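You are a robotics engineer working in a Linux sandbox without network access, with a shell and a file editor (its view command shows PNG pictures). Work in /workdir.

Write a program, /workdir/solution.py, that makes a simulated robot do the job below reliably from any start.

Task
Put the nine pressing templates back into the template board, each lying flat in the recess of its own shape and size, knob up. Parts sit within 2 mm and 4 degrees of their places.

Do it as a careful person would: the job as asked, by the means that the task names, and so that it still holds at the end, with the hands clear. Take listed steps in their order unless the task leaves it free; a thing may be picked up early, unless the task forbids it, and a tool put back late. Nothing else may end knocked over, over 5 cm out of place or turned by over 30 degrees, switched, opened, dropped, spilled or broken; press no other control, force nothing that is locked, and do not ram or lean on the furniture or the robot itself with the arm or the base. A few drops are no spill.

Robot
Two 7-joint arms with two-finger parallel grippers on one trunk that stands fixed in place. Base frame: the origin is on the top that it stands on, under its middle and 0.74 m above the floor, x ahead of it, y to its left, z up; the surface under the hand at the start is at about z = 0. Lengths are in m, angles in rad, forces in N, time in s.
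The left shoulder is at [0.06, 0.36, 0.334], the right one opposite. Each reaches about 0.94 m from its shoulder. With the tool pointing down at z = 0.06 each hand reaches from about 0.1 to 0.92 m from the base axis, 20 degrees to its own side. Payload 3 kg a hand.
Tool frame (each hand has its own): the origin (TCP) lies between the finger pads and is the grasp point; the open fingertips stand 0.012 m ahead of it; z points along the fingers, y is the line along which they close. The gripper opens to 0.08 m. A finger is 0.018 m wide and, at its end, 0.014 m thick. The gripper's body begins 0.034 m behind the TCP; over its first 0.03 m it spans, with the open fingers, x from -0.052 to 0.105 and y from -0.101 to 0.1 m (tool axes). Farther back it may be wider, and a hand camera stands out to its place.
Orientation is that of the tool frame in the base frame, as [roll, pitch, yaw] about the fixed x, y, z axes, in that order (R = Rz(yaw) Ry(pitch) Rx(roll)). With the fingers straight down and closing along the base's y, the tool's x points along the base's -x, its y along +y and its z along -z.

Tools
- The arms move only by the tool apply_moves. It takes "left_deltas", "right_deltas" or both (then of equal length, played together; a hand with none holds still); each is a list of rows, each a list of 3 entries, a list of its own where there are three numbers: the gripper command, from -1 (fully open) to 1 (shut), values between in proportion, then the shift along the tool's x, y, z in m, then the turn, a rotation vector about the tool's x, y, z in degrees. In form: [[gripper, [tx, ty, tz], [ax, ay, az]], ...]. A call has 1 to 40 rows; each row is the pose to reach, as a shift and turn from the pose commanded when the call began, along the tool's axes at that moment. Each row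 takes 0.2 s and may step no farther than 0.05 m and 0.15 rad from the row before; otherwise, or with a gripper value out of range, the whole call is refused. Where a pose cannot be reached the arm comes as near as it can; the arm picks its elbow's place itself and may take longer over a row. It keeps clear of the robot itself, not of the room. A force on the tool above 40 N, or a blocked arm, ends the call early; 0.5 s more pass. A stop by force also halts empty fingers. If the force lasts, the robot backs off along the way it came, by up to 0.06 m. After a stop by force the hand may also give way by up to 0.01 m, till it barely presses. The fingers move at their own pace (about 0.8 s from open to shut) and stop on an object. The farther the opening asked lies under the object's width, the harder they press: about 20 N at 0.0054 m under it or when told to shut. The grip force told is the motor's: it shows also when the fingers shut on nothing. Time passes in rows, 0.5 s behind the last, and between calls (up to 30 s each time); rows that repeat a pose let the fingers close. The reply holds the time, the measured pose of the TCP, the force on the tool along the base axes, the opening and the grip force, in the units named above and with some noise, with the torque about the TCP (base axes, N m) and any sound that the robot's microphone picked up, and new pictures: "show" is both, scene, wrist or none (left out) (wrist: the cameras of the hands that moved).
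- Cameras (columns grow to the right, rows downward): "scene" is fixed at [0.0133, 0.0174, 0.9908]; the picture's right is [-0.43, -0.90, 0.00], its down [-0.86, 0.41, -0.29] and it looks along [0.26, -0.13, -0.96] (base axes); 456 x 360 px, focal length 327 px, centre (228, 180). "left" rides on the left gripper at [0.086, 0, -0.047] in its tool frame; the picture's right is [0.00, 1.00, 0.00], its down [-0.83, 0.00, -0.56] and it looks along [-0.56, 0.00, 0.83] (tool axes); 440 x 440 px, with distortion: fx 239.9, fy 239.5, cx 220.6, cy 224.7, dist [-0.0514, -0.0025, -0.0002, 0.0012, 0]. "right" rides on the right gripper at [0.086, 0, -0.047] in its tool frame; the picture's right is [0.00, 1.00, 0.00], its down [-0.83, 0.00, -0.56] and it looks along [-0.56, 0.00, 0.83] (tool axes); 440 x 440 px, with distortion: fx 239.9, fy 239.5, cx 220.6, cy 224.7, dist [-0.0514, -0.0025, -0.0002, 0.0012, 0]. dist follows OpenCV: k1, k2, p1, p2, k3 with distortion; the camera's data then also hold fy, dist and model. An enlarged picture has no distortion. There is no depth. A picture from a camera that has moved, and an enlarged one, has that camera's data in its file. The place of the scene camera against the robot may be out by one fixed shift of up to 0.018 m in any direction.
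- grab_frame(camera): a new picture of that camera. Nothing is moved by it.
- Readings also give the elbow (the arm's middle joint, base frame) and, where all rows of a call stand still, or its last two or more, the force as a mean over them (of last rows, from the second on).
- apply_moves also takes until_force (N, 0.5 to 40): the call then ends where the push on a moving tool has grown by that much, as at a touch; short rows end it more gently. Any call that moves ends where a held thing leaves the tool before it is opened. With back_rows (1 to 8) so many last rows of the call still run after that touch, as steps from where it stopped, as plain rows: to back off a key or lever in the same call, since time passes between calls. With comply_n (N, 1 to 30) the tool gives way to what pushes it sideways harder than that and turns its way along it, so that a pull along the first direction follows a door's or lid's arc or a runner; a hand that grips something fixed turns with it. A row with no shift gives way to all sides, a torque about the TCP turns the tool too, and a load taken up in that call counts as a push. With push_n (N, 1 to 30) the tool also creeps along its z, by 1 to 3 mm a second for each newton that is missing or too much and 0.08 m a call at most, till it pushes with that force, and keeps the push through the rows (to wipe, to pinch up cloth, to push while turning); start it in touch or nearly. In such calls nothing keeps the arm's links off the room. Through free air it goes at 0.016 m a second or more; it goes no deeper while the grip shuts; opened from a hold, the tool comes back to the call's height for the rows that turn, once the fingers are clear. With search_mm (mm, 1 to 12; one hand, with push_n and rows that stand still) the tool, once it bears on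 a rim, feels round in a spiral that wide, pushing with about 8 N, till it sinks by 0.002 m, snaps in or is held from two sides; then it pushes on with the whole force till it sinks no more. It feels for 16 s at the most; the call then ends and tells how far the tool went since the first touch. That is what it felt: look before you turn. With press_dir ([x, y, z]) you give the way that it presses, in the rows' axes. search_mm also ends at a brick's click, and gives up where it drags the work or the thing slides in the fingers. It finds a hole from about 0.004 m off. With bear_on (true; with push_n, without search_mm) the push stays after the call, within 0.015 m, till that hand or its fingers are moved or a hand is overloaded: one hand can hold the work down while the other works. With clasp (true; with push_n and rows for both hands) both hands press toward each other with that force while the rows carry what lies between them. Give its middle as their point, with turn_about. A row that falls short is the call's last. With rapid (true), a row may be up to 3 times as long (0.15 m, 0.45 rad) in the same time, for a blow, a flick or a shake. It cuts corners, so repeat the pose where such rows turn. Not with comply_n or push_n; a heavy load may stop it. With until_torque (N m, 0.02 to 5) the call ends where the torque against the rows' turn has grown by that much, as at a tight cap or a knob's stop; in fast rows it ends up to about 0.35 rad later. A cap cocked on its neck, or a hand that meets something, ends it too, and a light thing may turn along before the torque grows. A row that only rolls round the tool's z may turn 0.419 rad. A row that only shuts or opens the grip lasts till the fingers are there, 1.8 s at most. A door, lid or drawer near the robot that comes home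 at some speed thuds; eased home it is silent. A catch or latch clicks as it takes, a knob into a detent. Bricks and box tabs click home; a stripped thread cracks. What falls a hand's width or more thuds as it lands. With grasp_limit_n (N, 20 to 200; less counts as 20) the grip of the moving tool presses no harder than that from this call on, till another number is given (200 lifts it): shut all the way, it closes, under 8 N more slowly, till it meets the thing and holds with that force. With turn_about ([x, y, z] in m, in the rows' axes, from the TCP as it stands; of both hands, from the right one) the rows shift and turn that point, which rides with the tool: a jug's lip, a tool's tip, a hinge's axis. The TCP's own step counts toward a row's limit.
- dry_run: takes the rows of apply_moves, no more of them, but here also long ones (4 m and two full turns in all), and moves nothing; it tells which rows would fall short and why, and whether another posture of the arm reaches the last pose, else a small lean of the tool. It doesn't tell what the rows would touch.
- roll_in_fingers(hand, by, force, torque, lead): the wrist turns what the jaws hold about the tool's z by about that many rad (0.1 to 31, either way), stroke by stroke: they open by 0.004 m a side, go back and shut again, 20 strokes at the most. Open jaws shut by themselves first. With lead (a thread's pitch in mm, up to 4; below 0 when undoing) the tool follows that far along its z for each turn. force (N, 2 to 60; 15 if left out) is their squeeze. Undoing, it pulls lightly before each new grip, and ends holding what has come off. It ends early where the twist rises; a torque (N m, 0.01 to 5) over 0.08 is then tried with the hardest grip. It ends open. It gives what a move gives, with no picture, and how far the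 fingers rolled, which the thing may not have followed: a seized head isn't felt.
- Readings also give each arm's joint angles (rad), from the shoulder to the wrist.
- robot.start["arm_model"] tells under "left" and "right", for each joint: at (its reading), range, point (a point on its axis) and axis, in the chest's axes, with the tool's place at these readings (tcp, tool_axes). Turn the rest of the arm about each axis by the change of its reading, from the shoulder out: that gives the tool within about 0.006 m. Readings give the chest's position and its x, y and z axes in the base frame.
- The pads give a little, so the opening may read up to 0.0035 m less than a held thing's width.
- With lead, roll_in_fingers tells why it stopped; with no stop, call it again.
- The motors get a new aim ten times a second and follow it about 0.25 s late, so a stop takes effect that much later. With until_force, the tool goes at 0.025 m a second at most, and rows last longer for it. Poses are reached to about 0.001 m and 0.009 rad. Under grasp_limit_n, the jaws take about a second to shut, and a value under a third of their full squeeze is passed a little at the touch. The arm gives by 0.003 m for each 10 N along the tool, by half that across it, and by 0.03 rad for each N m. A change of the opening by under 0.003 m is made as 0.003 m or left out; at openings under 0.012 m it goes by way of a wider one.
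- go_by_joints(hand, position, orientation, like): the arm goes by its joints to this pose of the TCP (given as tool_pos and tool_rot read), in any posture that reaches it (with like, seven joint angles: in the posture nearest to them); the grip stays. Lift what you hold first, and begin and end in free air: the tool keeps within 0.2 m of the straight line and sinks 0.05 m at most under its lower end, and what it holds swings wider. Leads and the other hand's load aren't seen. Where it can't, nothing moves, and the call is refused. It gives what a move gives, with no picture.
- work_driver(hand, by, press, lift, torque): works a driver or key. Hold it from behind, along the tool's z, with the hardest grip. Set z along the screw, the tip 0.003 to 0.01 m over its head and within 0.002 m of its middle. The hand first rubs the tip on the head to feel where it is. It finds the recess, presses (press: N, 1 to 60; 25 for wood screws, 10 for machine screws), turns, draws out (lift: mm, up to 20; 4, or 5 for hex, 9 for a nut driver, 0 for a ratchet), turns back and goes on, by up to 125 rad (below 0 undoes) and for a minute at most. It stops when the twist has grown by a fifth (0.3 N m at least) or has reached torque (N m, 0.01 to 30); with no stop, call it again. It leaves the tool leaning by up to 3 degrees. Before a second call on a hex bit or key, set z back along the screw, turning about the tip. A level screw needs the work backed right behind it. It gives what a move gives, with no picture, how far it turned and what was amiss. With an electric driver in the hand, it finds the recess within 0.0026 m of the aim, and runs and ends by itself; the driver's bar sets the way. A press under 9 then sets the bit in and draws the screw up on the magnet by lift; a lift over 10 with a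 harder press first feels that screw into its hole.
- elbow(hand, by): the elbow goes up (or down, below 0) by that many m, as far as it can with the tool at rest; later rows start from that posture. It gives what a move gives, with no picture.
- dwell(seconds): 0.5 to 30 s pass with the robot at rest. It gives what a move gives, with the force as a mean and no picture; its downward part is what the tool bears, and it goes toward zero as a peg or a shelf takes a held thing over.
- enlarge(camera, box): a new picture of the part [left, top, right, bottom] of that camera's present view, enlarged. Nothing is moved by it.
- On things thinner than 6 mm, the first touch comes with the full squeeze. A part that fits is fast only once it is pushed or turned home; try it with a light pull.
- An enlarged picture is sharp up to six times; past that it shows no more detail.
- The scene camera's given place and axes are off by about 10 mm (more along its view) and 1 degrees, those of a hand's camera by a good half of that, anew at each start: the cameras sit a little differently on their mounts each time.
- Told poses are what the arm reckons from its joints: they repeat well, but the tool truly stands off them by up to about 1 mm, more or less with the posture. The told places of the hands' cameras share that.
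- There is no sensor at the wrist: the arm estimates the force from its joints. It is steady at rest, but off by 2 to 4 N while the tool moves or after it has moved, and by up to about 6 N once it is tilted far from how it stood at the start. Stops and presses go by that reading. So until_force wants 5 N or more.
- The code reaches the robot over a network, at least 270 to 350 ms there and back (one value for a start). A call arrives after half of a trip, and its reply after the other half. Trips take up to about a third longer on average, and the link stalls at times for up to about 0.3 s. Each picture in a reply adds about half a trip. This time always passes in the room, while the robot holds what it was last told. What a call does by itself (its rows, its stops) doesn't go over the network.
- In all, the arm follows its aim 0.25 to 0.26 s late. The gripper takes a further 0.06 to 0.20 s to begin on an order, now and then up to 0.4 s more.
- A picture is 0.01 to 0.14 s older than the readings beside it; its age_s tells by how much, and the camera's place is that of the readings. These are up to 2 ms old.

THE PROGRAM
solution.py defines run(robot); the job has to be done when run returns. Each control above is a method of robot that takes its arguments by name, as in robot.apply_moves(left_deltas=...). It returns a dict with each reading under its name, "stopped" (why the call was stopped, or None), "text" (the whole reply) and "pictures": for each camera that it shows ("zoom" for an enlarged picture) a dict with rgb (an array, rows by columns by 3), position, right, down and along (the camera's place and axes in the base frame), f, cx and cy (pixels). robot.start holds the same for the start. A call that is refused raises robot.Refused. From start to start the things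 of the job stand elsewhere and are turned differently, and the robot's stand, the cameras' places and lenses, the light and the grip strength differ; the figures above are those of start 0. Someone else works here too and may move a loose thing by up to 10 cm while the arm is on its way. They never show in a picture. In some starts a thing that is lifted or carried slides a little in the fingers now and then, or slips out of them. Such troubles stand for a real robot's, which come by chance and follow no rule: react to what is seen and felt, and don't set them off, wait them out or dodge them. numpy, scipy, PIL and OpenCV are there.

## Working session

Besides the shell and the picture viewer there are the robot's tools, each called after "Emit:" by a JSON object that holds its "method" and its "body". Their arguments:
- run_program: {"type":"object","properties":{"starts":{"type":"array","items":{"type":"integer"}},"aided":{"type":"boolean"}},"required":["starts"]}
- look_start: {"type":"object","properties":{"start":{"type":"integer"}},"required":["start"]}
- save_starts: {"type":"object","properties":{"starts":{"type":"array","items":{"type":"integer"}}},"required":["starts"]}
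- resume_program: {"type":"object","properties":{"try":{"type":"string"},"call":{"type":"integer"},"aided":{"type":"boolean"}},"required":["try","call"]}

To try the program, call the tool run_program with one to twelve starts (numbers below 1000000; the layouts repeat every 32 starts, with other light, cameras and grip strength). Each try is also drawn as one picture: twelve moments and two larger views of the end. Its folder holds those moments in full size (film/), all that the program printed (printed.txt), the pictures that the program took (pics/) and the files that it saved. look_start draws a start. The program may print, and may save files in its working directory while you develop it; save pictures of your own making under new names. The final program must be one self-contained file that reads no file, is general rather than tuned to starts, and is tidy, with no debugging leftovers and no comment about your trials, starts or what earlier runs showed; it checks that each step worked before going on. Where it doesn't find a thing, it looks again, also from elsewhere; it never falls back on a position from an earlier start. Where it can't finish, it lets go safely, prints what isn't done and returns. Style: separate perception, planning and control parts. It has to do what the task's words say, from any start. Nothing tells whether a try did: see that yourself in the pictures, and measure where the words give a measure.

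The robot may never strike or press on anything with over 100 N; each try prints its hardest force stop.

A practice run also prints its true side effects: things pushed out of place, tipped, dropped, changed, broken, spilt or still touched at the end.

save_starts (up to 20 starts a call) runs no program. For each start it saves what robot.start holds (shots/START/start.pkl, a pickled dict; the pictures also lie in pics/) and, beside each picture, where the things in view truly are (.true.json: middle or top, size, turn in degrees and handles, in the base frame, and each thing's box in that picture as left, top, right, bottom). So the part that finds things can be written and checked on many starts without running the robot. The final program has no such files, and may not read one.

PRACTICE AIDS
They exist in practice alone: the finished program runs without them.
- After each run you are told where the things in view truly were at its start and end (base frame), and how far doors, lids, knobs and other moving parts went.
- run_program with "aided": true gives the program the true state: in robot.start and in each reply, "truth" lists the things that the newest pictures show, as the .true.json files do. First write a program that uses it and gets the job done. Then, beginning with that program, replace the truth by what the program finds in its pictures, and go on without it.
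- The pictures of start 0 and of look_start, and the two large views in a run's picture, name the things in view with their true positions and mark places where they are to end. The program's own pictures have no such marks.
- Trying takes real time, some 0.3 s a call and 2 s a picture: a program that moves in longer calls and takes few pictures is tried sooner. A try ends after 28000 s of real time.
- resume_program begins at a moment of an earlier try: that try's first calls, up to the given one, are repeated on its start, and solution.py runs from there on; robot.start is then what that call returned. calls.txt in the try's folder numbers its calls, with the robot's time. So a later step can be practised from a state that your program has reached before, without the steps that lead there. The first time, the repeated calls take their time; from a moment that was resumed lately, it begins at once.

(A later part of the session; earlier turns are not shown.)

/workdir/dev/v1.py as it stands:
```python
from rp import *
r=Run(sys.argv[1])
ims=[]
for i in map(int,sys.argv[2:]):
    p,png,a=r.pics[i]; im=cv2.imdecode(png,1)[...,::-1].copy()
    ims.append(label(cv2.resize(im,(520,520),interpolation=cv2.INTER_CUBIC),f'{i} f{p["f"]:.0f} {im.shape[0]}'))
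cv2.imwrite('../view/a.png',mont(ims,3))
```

```bash
cd /workdir; grep -E "TEST|clues|examine|silh|stroke|##|plan " runs/018_start24/notes.txt | cut -c1-210 | grep -v "test drop\|left the fingers" | head -150
```

```text
[111s c70 p21] plan medium pocket inf None flip 0 lean 0.00 spot None (0.8s)
[111s c70 p21] plan large pocket inf None flip 0 lean 0.00 spot None (0.7s)
[111s c70 p21] plan round pocket 0.3 right flip 0 lean 0.00 spot None (0.7s)
[168s c87 p23] TEST DROP round pocket [204.6 -83.9  88.5] y29.7 t59.8
[179s c94 p24] clues round pocket [[0.104, 0.079, 0.002], [0.111, 0.069, 0.019]] TRUE [104.  80.  12.] y29.0 t0 (0.3s)
[183s c97 p25] examine round pocket at [0.1  0.08 0.  ] -> [104.1  79.3   1.5] y29.5 t0.0 TRUE [104.  80.  12.] y29.0 t0 (3.3s)
[183s c97 p25] plan round pocket 0.8 right flip 0 lean 0.00 spot None (0.5s)
[226s c125 p29] ## round pocket: in its recess
[226s c125 p29] plan green collar 0.4 right flip 0 lean 0.00 spot None (0.8s)
[254s c140 p31] TEST DROP green collar [204.8 -70.3 174.6] y-4.0 t64.1
[260s c145 p32] clues green collar [] TRUE [-245. -418. -728.] y103.0 t0 (0.1s)
[264s c148 p33] clues green collar [] TRUE [-245. -418. -728.] y103.0 t0 (0.1s)
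[269s c151 p34] clues green collar [] TRUE [-245. -418. -728.] y103.0 t0 (0.1s)
[274s c154 p35] clues green collar [] TRUE [-245. -418. -728.] y103.0 t0 (0.1s)
[278s c157 p36] clues green collar [] TRUE [-245. -418. -728.] y103.0 t0 (0.1s)
[285s c161 p37] clues green collar [] TRUE [-245. -418. -728.] y103.0 t0 (0.1s)
[289s c164 p38] clues green collar [] TRUE [-245. -418. -728.] y103.0 t0 (0.1s)
[294s c167 p39] clues green collar [] TRUE [-245. -418. -728.] y103.0 t0 (0.1s)
[298s c170 p40] clues green collar [] TRUE [-245. -418. -728.] y103.0 t0 (0.1s)
[303s c173 p41] clues green collar [] TRUE [-245. -418. -728.] y103.0 t0 (0.1s)
[308s c176 p42] clues green collar [] TRUE [-245. -418. -728.] y103.0 t0 (0.1s)
[314s c180 p43] clues green collar [] TRUE [-245. -418. -728.] y103.0 t0 (0.1s)
[319s c183 p44] clues green collar [] TRUE [-245. -418. -728.] y103.0 t0 (1.2s)
[319s c183 p44] ## green collar: it wasn't found
[319s c183 p44] plan flap 1.2 right flip 0 lean 0.25 spot None (2.2s)
[346s c198 p46] TEST DROP flap [ 436.1 -207.   157.5] y-165.4 t46.1
[352s c203 p47] clues flap [[0.428, -0.205, 0.02], [0.431, -0.206, 0.019]] TRUE [ 428. -206.   31.] y-53.0 t0 (0.3s)
[355s c206 p48] examine flap at [ 0.43 -0.21  0.02] -> [ 428.1 -205.4   19.5] y-52.6 t8.2 TRUE [ 428. -206.   31.] y-53.0 t0 (3.7s)
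[355s c206 p48] plan flap 1.2 right flip 0 lean 0.25 spot None (2.0s)
[394s c232 p52] ## flap: in its recess
[394s c232 p52] plan small pocket 2.5 right flip 0 lean 0.00 spot None (1.0s)
[417s c245 p54] TEST DROP small pocket [209.7  16.3 149.8] y-76.6 t60.3
[423s c250 p55] clues small pocket [[0.153, -0.083, 0.019]] TRUE [150. -76.  13.] y22.0 t128 (0.8s)
[442s c262 p59] fit_silhouettes small pocket 4 views 0.94 [153.2 -84.7  19.9] y21.6 t126.6 (0.1s)
[442s c262 p59] examine small pocket at [ 0.15 -0.08  0.02] -> [153.2 -84.7  19.9] y21.6 t126.6 TRUE [150. -76.  13.] y22.0 t128 (19.8s)
[442s c262 p59] plan_stroke small pocket 1.2 left open 0.026 [143.3 -60.1  34.5] y-68.1 t180.0 -> [ 164.1 -111.7   39.2] y-68.1 t180.0 (0.2s)
[483s c280 p60] clues small pocket [[0.171, -0.131, 0.019]] TRUE [ 169. -124.   13.] y22.0 t128 (0.7s)
[500s c292 p64] fit_silhouettes small pocket 4 views 0.94 [ 172.1 -132.6   20.1] y21.9 t126.4 (0.2s)
[500s c292 p64] examine small pocket at [ 0.17 -0.13  0.02] -> [ 172.1 -132.6   20.1] y21.9 t126.4 TRUE [ 169. -124.   13.] y22.0 t128 (19.2s)
[500s c292 p64] plan_stroke small pocket 1.2 left open 0.026 [ 162.1 -108.1   34.8] y112.3 t180.0 -> [ 183.2 -159.6   39.6] y112.3 t180.0 (0.1s)
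[534s c309 p65] clues small pocket [[0.191, -0.179, 0.019]] TRUE [ 188. -172.   13.] y22.0 t128 (0.4s)
[551s c321 p69] fit_silhouettes small pocket 4 views 0.93 [ 190.9 -180.4   20.6] y21.7 t126.6 (0.1s)
[551s c321 p69] examine small pocket at [ 0.19 -0.18  0.02] -> [ 190.9 -180.4   20.6] y21.7 t126.6 TRUE [ 188. -172.   13.] y22.0 t128 (16.5s)
[551s c321 p69] plan_stroke small pocket 1.8 left open 0.026 [ 181.2 -155.7   35.2] y111.3 t180.0 -> [ 201.5 -207.6   39.9] y111.3 t180.0 (0.2s)
[585s c338 p70] clues small pocket [[0.205, -0.23, 0.019]] TRUE [ 201. -223.   13.] y33.0 t128 (0.7s)
[602s c350 p74] fit_silhouettes small pocket 4 views 0.95 [ 205.9 -230.8   20.3] y32.9 t126.8 (0.1s)
[602s c350 p74] examine small pocket at [ 0.2  -0.23  0.02] -> [ 205.9 -230.8   20.3] y32.9 t126.8 TRUE [ 201. -223.   13.] y33.0 t128 (20.4s)
[602s c350 p74] plan_stroke small pocket 4.8 right open 0.026 [ 195.6 -194.9   36.7] y-79.6 t131.3 -> [ 206.6 -255.3   48.8] y-79.6 t131.3 (0.2s)
[626s c363 p75] clues small pocket [[0.206, -0.243, 0.019]] TRUE [ 201. -236.   13.] y33.0 t128 (1.5s)
[644s c375 p79] fit_silhouettes small pocket 4 views 0.94 [ 206.2 -243.7   20.7] y32.9 t126.8 (0.2s)
[644s c375 p79] examine small pocket at [ 0.21 -0.24  0.02] -> [ 206.2 -243.7   20.7] y32.9 t126.8 TRUE [ 201. -236.   13.] y33.0 t128 (20.6s)
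[644s c375 p79] plan_stroke small pocket 5.6 right open 0.026 [ 178.2 -230.6   35.7] y167.5 t131.3 -> [ 238.9 -244.    53.7] y167.5 t131.3 (0.3s)
[668s c387 p80] clues small pocket [[0.209, -0.243, 0.019], [0.45, -0.557, 0.019], [0.521, -0.531, 0.019]] TRUE [ 204. -237.   13.] y37.0 t128 (0.8s)
[685s c399 p84] fit_silhouettes small pocket 4 views 0.95 [ 209.5 -244.1   20.5] y36.4 t126.6 (0.1s)
[685s c399 p84] examine small pocket at [ 0.21 -0.24  0.02] -> [ 209.5 -244.1   20.5] y36.4 t126.6 TRUE [ 204. -237.   13.] y37.0 t128 (19.5s)
[685s c399 p84] plan_stroke small pocket 5.4 right open 0.026 [ 180.7 -232.8   35.5] y171.2 t131.3 -> [ 242.2 -242.3   53.6] y171.2 t131.3 (0.3s)
[708s c411 p85] clues small pocket [[0.212, -0.243, 0.019], [0.503, -0.507, 0.019]] TRUE [ 207. -237.   13.] y40.0 t128 (0.8s)
[725s c423 p89] fit_silhouettes small pocket 4 views 0.95 [ 212.6 -243.9   20.5] y40.0 t126.7 (0.2s)
[725s c423 p89] examine small pocket at [ 0.21 -0.24  0.02] -> [ 212.6 -243.9   20.5] y40.0 t126.7 TRUE [ 207. -237.   13.] y40.0 t128 (22.0s)
[725s c423 p89] plan_stroke small pocket 4.7 right open 0.026 [ 190.8 -228.3   37. ] y152.3 t131.3 -> [ 244.9 -256.7   48.9] y152.3 t131.3 (0.2s)
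[743s c430 p89] plan red collar 1.3 left flip 0 lean 0.00 spot None (2.4s)
[770s c446 p94] ## red collar: it doesn't lie where it was seen before
[770s c446 p94] plan red collar 1.3 left flip 0 lean 0.00 spot None (1.8s)
[796s c461 p96] TEST DROP red collar [169.8  78.8 163. ] y118.4 t39.9
[809s c475 p96] ## on the way to a viewpoint: no route was found
[814s c478 p97] clues red collar [[0.221, 0.178, 0.019], [0.353, 0.242, 0.019], [0.348, 0.299, 0.019]] TRUE [227. 172.  13.] y-148.0 t122 (0.4s)
[832s c490 p101] fit_silhouettes red collar 4 views 0.96 [222.1 181.5  17.8] y-147.8 t120.7 (0.2s)
[832s c490 p101] examine red collar at [0.22 0.18 0.02] -> [222.1 181.5  17.8] y-147.8 t120.7 TRUE [227. 172.  13.] y-148.0 t122 (19.0s)
[832s c490 p101] plan_stroke red collar 1.4 right open 0.026 [236.6 157.8  37.1] y-58.4 t180.0 -> [207.9 204.5  40.7] y-58.4 t180.0 (0.1s)
[861s c504 p102] clues red collar [[0.207, 0.213, 0.019], [0.354, 0.241, 0.019]] TRUE [206. 204.  13.] y166.0 t122 (0.8s)
[885s c518 p106] fit_silhouettes red collar 4 views 0.95 [209.4 213.9  18.3] y166.8 t120.5 (0.1s)
[885s c518 p106] examine red collar at [0.21 0.21 0.02] -> [209.4 213.9  18.3] y166.8 t120.5 TRUE [206. 204.  13.] y166.0 t122 (24.8s)
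[885s c518 p106] plan_stroke red collar 2.4 right open 0.026 [202.2 184.4  39.5] y76.3 t165.7 -> [215.1 237.4  42.8] y76.3 t165.7 (0.2s)
[915s c533 p107] clues red collar [[0.219, 0.248, 0.019], [0.354, 0.241, 0.019], [0.354, 0.31, 0.019]] TRUE [214. 242.  13.] y135.0 t122 (0.5s)
[942s c547 p111] fit_silhouettes red collar 4 views 0.95 [221.3 248.3  18.2] y135.4 t120.7 (0.2s)
[942s c547 p111] examine red collar at [0.22 0.25 0.02] -> [221.3 248.3  18.2] y135.4 t120.7 TRUE [214. 242.  13.] y135.0 t122 (27.7s)
[942s c547 p111] plan_stroke red collar 6.4 right open 0.026 [175.7 240.9  41.1] y-179.9 t151.4 -> [259.9 241.   74. ] y-179.9 t151.4 (0.5s)
[968s c560 p112] clues red collar [[0.353, 0.241, 0.019], [0.223, 0.248, 0.019], [0.353, 0.31, 0.019]] TRUE [217. 241.  13.] y133.0 t122 (0.6s)
[987s c572 p116] fit_silhouettes red collar 4 views 0.00 None (0.3s)
[987s c572 p116] examine red collar at [0.35 0.24 0.02] -> None TRUE [217. 241.  13.] y133.0 t122 (18.8s)
[1008s c585 p120] fit_silhouettes red collar 4 views 0.96 [225.  247.2  18.2] y133.7 t120.5 (0.2s)
[1008s c585 p120] examine red collar at [0.22 0.25 0.02] -> [225.  247.2  18.2] y133.7 t120.5 TRUE [217. 241.  13.] y133.0 t122 (18.5s)
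[1008s c585 p120] plan_stroke red collar 6.6 right open 0.026 [179.2 241.3  41.3] y178.2 t151.4 -> [263.7 238.6  74.1] y178.2 t151.4 (0.5s)
[1033s c598 p121] clues red collar [[0.353, 0.241, 0.019], [0.226, 0.247, 0.019], [0.353, 0.31, 0.019]] TRUE [221. 240.  13.] y132.0 t122 (0.6s)
[1052s c610 p125] fit_silhouettes red collar 4 views 0.00 None (0.2s)
[1052s c610 p125] examine red collar at [0.35 0.24 0.02] -> None TRUE [221. 240.  13.] y132.0 t122 (17.1s)
[1074s c623 p129] fit_silhouettes red collar 4 views 0.96 [228.8 246.1  18.2] y132.1 t120.6 (0.2s)
[1074s c623 p129] examine red collar at [0.23 0.25 0.02] -> [228.8 246.1  18.2] y132.1 t120.6 TRUE [221. 240.  13.] y132.0 t122 (19.2s)
[1074s c623 p129] plan_stroke red collar 6.7 right open 0.026 [219.7 215.3  40.3] y86.7 t165.7 -> [222.8 267.5  49.8] y86.7 t165.7 (0.6s)
[1105s c636 p130] clues red collar [[0.227, 0.248, 0.019], [0.354, 0.241, 0.019], [0.354, 0.31, 0.019]] TRUE [221. 241.  13.] y130.0 t122 (0.5s)
[1132s c651 p134] fit_silhouettes red collar 4 views 0.93 [229.1 247.   17.7] y131.0 t119.7 (0.1s)
[1132s c651 p134] examine red collar at [0.23 0.25 0.02] -> [229.1 247.   17.7] y131.0 t119.7 TRUE [221. 241.  13.] y130.0 t122 (25.0s)
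[1132s c651 p134] plan_stroke red collar 6.7 right open 0.026 [219.4 216.6  39.8] y85.8 t165.7 -> [223.1 266.4  49.4] y85.8 t165.7 (0.6s)
[1151s c660 p134] plan cuff 1.8 left flip 0 lean 0.00 spot None (3.4s)
[1187s c678 p136] TEST DROP cuff [345.9  50.  151.4] y151.7 t56.3
[1194s c683 p137] clues cuff [[0.377, 0.005, 0.019], [0.434, 0.007, 0.019], [0.532, -0.095, 0.019], [0.404, 0.363, 0.019], [0.058, 0.017, 0.019], [0.23, -0.219, 0.019]] TRUE [314.  24.  12.] y-176.0 t0 (3.5s)
[1217s c695 p141] fit_silhouettes cuff 4 views 0.19 [353.3   0.6  53. ] y-5.3 t88.0 (0.2s)
[1217s c695 p141] examine cuff at [0.38 0.   0.02] -> None TRUE [314.  24.  12.] y-176.0 t0 (19.9s)
[1236s c707 p145] fit_silhouettes cuff 2 views 0.36 [416.3   4.8  66.2] y-1.1 t86.4 (0.1s)
[1236s c707 p145] examine cuff at [0.43 0.01 0.02] -> None TRUE [314.  24.  12.] y-176.0 t0 (18.2s)
[1259s c720 p149] fit_silhouettes cuff 2 views 0.11 [522.4 -86.4  42.2] y85.9 t116.8 (0.3s)
[1259s c720 p149] examine cuff at [ 0.53 -0.1   0.02] -> None TRUE [314.  24.  12.] y-176.0 t0 (25.0s)
[1266s c724 p150] clues cuff [[0.331, 0.04, 0.019], [0.414, 0.01, 0.019], [0.404, 0.373, 0.019], [0.271, 0.448, 0.019], [0.555, 0.316, 0.019]] TRUE [314.  24.  12.] y-176.0 t0 (3.0s)
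[1290s c737 p154] fit_silhouettes cuff 3 views 0.48 [310.4  19.6  21.4] y-7.9 t151.6 (0.2s)
[1290s c737 p154] examine cuff at [0.33 0.04 0.02] -> None TRUE [314.  24.  12.] y-176.0 t0 (23.3s)
[1310s c749 p158] fit_silhouettes cuff 3 views 0.12 [419.4 379.5  28.1] y6.5 t127.2 (0.1s)
[1310s c749 p158] examine cuff at [0.4  0.37 0.02] -> None TRUE [314.  24.  12.] y-176.0 t0 (21.0s)
[1315s c752 p159] clues cuff [[0.298, 0.037, 0.019], [0.406, 0.371, 0.019], [0.438, 0.457, 0.019], [0.434, 0.49, 0.019], [0.278, 0.444, 0.019]] TRUE [314.  24.  12.] y-176.0 t0 (3.0s)
[1337s c764 p163] fit_silhouettes cuff 4 views 0.71 [313.5  24.8  -0.1] y-174.9 t2.1 (0.1s)
[1337s c764 p163] examine cuff at [0.3  0.04 0.02] -> [313.5  24.3   0.5] y-175.6 t0.0 TRUE [314.  24.  12.] y-176.0 t0 (23.1s)
[1337s c764 p163] plan cuff 0.3 right flip 0 lean 0.00 spot None (0.4s)
[1392s c794 p168] ## cuff: in its recess
[1392s c794 p168] plan placket 2.7 left flip 0 lean 0.20 spot None (2.0s)
[1423s c811 p170] TEST DROP placket [383.3 -56.  199. ] y3.2 t57.6
[1430s c816 p171] clues placket [[0.363, -0.126, 0.021], [0.365, -0.121, 0.019], [0.345, -0.149, 0.019], [0.569, -0.25, 0.019], [0.57, -0.27, 0.019]] TRUE [ 363. -126.   31.] y33.0 t0 (3.3s)
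[1458s c829 p175] fit_silhouettes placket 4 views 0.74 [ 362.8 -126.3   19.4] y33.7 t1.4 (0.2s)
[1458s c829 p175] examine placket at [ 0.36 -0.13  0.02] -> [ 362.4 -126.    20. ] y33.3 t0.0 TRUE [ 363. -126.   31.] y33.0 t0 (23.8s)
[1458s c829 p175] plan placket 0.5 right flip 0 lean 0.00 spot None (0.7s)
[1513s c861 p180] ## placket: in its recess
[1513s c861 p180] plan medium pocket 6.7 right flip 0 lean 1.00 spot [157.6  74.    0. ] y80.0 t0.0 (4.9s)
[1558s c882 p181] plan medium pocket 0.3 right flip 0 lean 0.00 spot None (0.5s)
[1586s c899 p183] TEST DROP medium pocket [431.6  -5.2 105.1] y100.0 t45.2
[1596s c905 p184] clues medium pocket [[0.511, 0.029, 0.002], [0.504, 0.028, 0.019]] TRUE [512.  29.  12.] y65.0 t0 (2.7s)
[1621s c919 p188] fit_silhouettes medium pocket 4 views 0.85 [512.2  29.3   0.7] y64.5 t0.1 (0.2s)
[1621s c919 p188] examine medium pocket at [0.51 0.03 0.  ] -> [512.2  29.3   0.7] y64.5 t0.1 TRUE [512.  29.  12.] y65.0 t0 (20.3s)
[1621s c919 p188] plan medium pocket 5.6 right flip 0 lean 0.20 spot [307.6  44.    0. ] y-100.0 t0.0 (6.5s)
[1670s c941 p189] plan medium pocket 0.3 right flip 0 lean 0.00 spot None (0.4s)
[1711s c967 p193] ## medium pocket: in its recess
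[1711s c967 p193] plan large pocket 6.6 right flip 0 lean 1.00 spot [147.6  54.    0. ] y170.0 t0.0 (3.9s)
[1754s c989 p194] plan large pocket 0.4 right flip 0 lean 0.00 spot None (0.3s)
[1786s c1007 p196] TEST DROP large pocket [ 504.2 -127.3  133.9] y170.4 t56.0
[1805s c1016 p197] clues large pocket [[0.515, -0.07, 0.019], [0.628, -0.339, 0.019]] TRUE [526. -70.  25.] y84.0 t30 (0.8s)
[1826s c1028 p201] fit_silhouettes large pocket 4 views 0.93 [520.1 -70.5  14.5] y83.6 t30.3 (0.2s)
[1826s c1028 p201] examine large pocket at [ 0.52 -0.07  0.02] -> [520.1 -70.5  14.5] y83.6 t30.3 TRUE [526. -70.  25.] y84.0 t30 (19.1s)
[1826s c1028 p201] plan large pocket inf None flip 0 lean 0.00 spot None (0.1s)
[1831s c1031 p202] ## large pocket: no way to take it was found
[1847s c1040 p205] plan large pocket inf None flip 0 lean 0.00 spot None (0.1s)
[1847s c1040 p205] plan large pocket inf None flip 0 lean 0.00 spot None (0.1s)
[1850s c1043 p206] ## large pocket: no way to take it was found
[1856s c1047 p207] clues small pocket [[0.232, -0.24, 0.019]] TRUE [ 215. -241.   13.] y49.0 t128 (1.9s)
[1877s c1060 p211] fit_silhouettes small pocket 4 views 0.95 [ 221.7 -247.9   20. ] y48.4 t126.1 (0.2s)
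[1877s c1060 p211] examine small pocket at [ 0.23 -0.24  0.02] -> [ 221.7 -247.9   20. ] y48.4 t126.1 TRUE [ 215. -241.   13.] y49.0 t128 (21.7s)
[1877s c1060 p211] plan_stroke small pocket 3.9 right open 0.026 [ 197.6 -236.    36.8] y161.8 t131.3 -> [ 255.2 -255.    49.1] y161.8 t131.3 (0.2s)
[1899s c1071 p212] clues small pocket [[0.228, -0.248, 0.019], [0.451, -0.56, 0.019], [0.52, -0.53, 0.019]] TRUE [ 222. -243.   13.] y54.0 t128 (1.1s)
[1916s c1083 p216] fit_silhouettes small pocket 4 views 0.94 [ 229.1 -248.3   20.5] y53.7 t126.0 (0.3s)
[1916s c1083 p216] examine small pocket at [ 0.23 -0.25  0.02] -> [ 229.1 -248.3   20.5] y53.7 t126.0 TRUE [ 222. -243.   13.] y54.0 t128 (18.3s)
[1916s c1083 p216] plan_stroke small pocket 2.9 right open 0.026 [ 211.6 -235.8   37.5] y144.4 t131.3 -> [ 255.7 -267.4   42.4] y144.4 t131.3 (0.1s)
[1938s c1093 p217] clues small pocket [[0.263, -0.273, 0.019], [0.451, -0.559, 0.019], [0.522, -0.526, 0.019]] TRUE [ 256. -269.   13.] y58.0 t128 (0.9s)
[1956s c1105 p221] fit_silhouettes small pocket 4 views 0.95 [ 263.6 -273.9   20.2] y57.5 t126.0 (0.2s)
[1956s c1105 p221] examine small pocket at [ 0.26 -0.27  0.02] -> [ 263.6 -273.9   20.2] y57.5 t126.0 TRUE [ 256. -269.   13.] y58.0 t128 (18.7s)
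```

```bash
cd /workdir && grep -E "stroke|##|plan_route|REFUSED" runs/018_start24/notes.txt | awk -F'[' '{split($2,a,"s"); if (a[1]>1950 || (a[1]>790 && a[1]<815)) print}' | cut -c1-230 | head -40; cd dev; python3 v1.py 18_24 137 150 151 159 160 198
```

```text
[799s c463 p96] ## red collar: test drop
[799s c463 p96] ## red collar: it has left the fingers
[799s c464 p96] REFUSED go_by_joints it found no way there; nothing moved
[799s c464 p96] plan_route left refused 1 stops 2 from [ 0.82 -0.42  0.79  2.9  -0.49  0.85 -0.88] to [ 0.98 -0.18  0.53  2.57 -0.25  1.24 -0.47] (0.0s)
[801s c466 p96] REFUSED go_by_joints it found no way there; nothing moved
[801s c466 p96] plan_route left refused 2 stops 2 from [ 0.96 -0.41  0.6   2.7  -0.31  1.16 -0.77] to [ 0.98 -0.18  0.53  2.57 -0.25  1.24 -0.47] (0.1s)
[801s c467 p96] REFUSED go_by_joints it found no way there; nothing moved
[801s c467 p96] plan_route left refused 3 stops 2 from [ 0.96 -0.41  0.6   2.7  -0.31  1.16 -0.77] to [ 0.98 -0.18  0.53  2.57 -0.25  1.24 -0.47] (0.0s)
[803s c469 p96] REFUSED go_by_joints it found no way there; nothing moved
[803s c469 p96] plan_route left refused 4 stops 2 from [ 0.99 -0.56  0.53  2.53 -0.24  1.44 -0.91] to [ 0.98 -0.18  0.53  2.57 -0.25  1.24 -0.47] (0.1s)
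[805s c471 p96] REFUSED go_by_joints it found no way there; nothing moved
[805s c471 p96] plan_route left refused 5 stops 2 from [ 0.99 -0.38  0.5   2.44 -0.18  1.52 -0.63] to [ 0.98 -0.18  0.53  2.57 -0.25  1.24 -0.47] (0.2s)
[807s c473 p96] REFUSED go_by_joints it found no way there; nothing moved
[807s c473 p96] plan_route left refused 6 stops 2 from [ 0.93 -0.45  0.45  2.17 -0.25  1.36 -0.8 ] to [ 0.98 -0.18  0.53  2.57 -0.25  1.24 -0.47] (0.1s)
[809s c475 p96] REFUSED go_by_joints it found no way there; nothing moved
[809s c475 p96] ## on the way to a viewpoint: no route was found
[1956s c1105 p221] plan_stroke small pocket 1.6 left open 0.026 [ 241.2 -259.9   34.9] y-31.9 t180.0 -> [ 287.8 -289.    39.8] y-31.9 t180.0 (0.2s)
[2037s c1151 p227] ## small pocket: in its recess
[2109s c1197 p242] plan_stroke red collar 7.0 right open 0.026 [183.9 245.1  40.9] y174.2 t151.4 -> [267.2 236.6  73.5] y174.2 t151.4 (0.6s)
[2179s c1236 p251] plan_stroke red collar 7.2 right open 0.026 [188.1 245.1  41.1] y171.8 t151.4 -> [271.5 233.   73.9] y171.8 t151.4 (1.0s)
[2248s c1276 p260] plan_stroke red collar 7.3 right open 0.026 [192.4 244.5  40.9] y169.8 t151.4 -> [272.2 230.2  73.7] y169.8 t151.4 (0.3s)
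[2312s c1315 p269] plan_stroke red collar 7.5 right open 0.026 [196.5 244.8  40.9] y167.0 t151.4 -> [278.4 225.8  73.8] y167.0 t151.4 (0.4s)
[2373s c1351 p278] plan_stroke red collar 7.3 right open 0.026 [201.2 245.2  41.2] y163.0 t151.4 -> [281.9 220.7  74.1] y163.0 t151.4 (0.4s)
[2436s c1388 p287] plan_stroke red collar 6.6 right open 0.026 [202.9 246.1  39.8] y-19.8 t168.5 -> [282.2 217.6  72.7] y-19.8 t168.5 (0.3s)
[2486s c1414 p292] plan_stroke red collar 6.4 right open 0.026 [208.9 246.7  39.8] y-25.7 t168.5 -> [284.8 210.1  72.7] y-25.7 t168.5 (0.3s)
[2536s c1439 p297] plan_stroke red collar 4.8 right open 0.026 [230.9 212.5  39.4] y35.2 t165.7 -> [274.6 243.3  41.5] y35.2 t165.7 (0.3s)
[2615s c1486 p310] ## green collar: it wasn't found
[2635s c1499 p314] ## large pocket: no way to take it was found
[2715s c1546 p329] plan_stroke red collar 9.5 right open 0.0 [251.1 214.9  40. ] y90.6 t165.7 -> [250.6 257.4  62. ] y90.6 t165.7 (0.4s)
[2760s c1572 p334] plan_stroke red collar 8.2 right open 0.026 [222.9 273.9  45.1] y-44.4 t168.5 -> [286.  212.2  77.8] y-44.4 t168.5 (0.3s)
[2808s c1598 p339] plan_stroke red collar 8.0 right open 0.026 [225.1 272.4  43.4] y-46.9 t180.0 -> [285.2 208.2  76.2] y-46.9 t180.0 (0.3s)
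[2854s c1623 p344] plan_stroke red collar 7.8 right open 0.026 [225.6 262.9  43.8] y-44.1 t180.0 -> [286.4 203.9  76.5] y-44.1 t180.0 (0.3s)
[2902s c1648 p349] plan_stroke red collar 9.7 right open 0.026 [240.5 221.6  45.5] y23.5 t131.3 -> [280.3 239.   47.7] y23.5 t131.3 (0.4s)
[2910s c1651 p349] REFUSED go_by_joints it found no way there; nothing moved
[2910s c1651 p349] plan_route right refused 1 stops 2 from [ 0.44  0.55  0.97  2.27 -1.71  1.13 -0.88] to [ 0.79  0.53  0.75  2.24 -1.73  1.02 -0.72] (0.1s)
[2912s c1653 p349] REFUSED go_by_joints it found no way there; nothing moved
[2912s c1653 p349] plan_route right refused 2 stops 2 from [ 0.5   0.4   1.01  2.36 -1.39  0.9  -0.89] to [ 0.79  0.53  0.75  2.24 -1.73  1.02 -0.72] (0.0s)
[2914s c1655 p349] REFUSED go_by_joints it found no way there; nothing moved
[2914s c1655 p349] plan_route right refused 3 stops 2 from [ 0.67  0.46  0.78  2.41 -1.8   1.01 -0.45] to [ 0.79  0.53  0.75  2.24 -1.73  1.02 -0.72] (0.0s)
[2916s c1657 p349] REFUSED go_by_joints it found no way there; nothing moved
```

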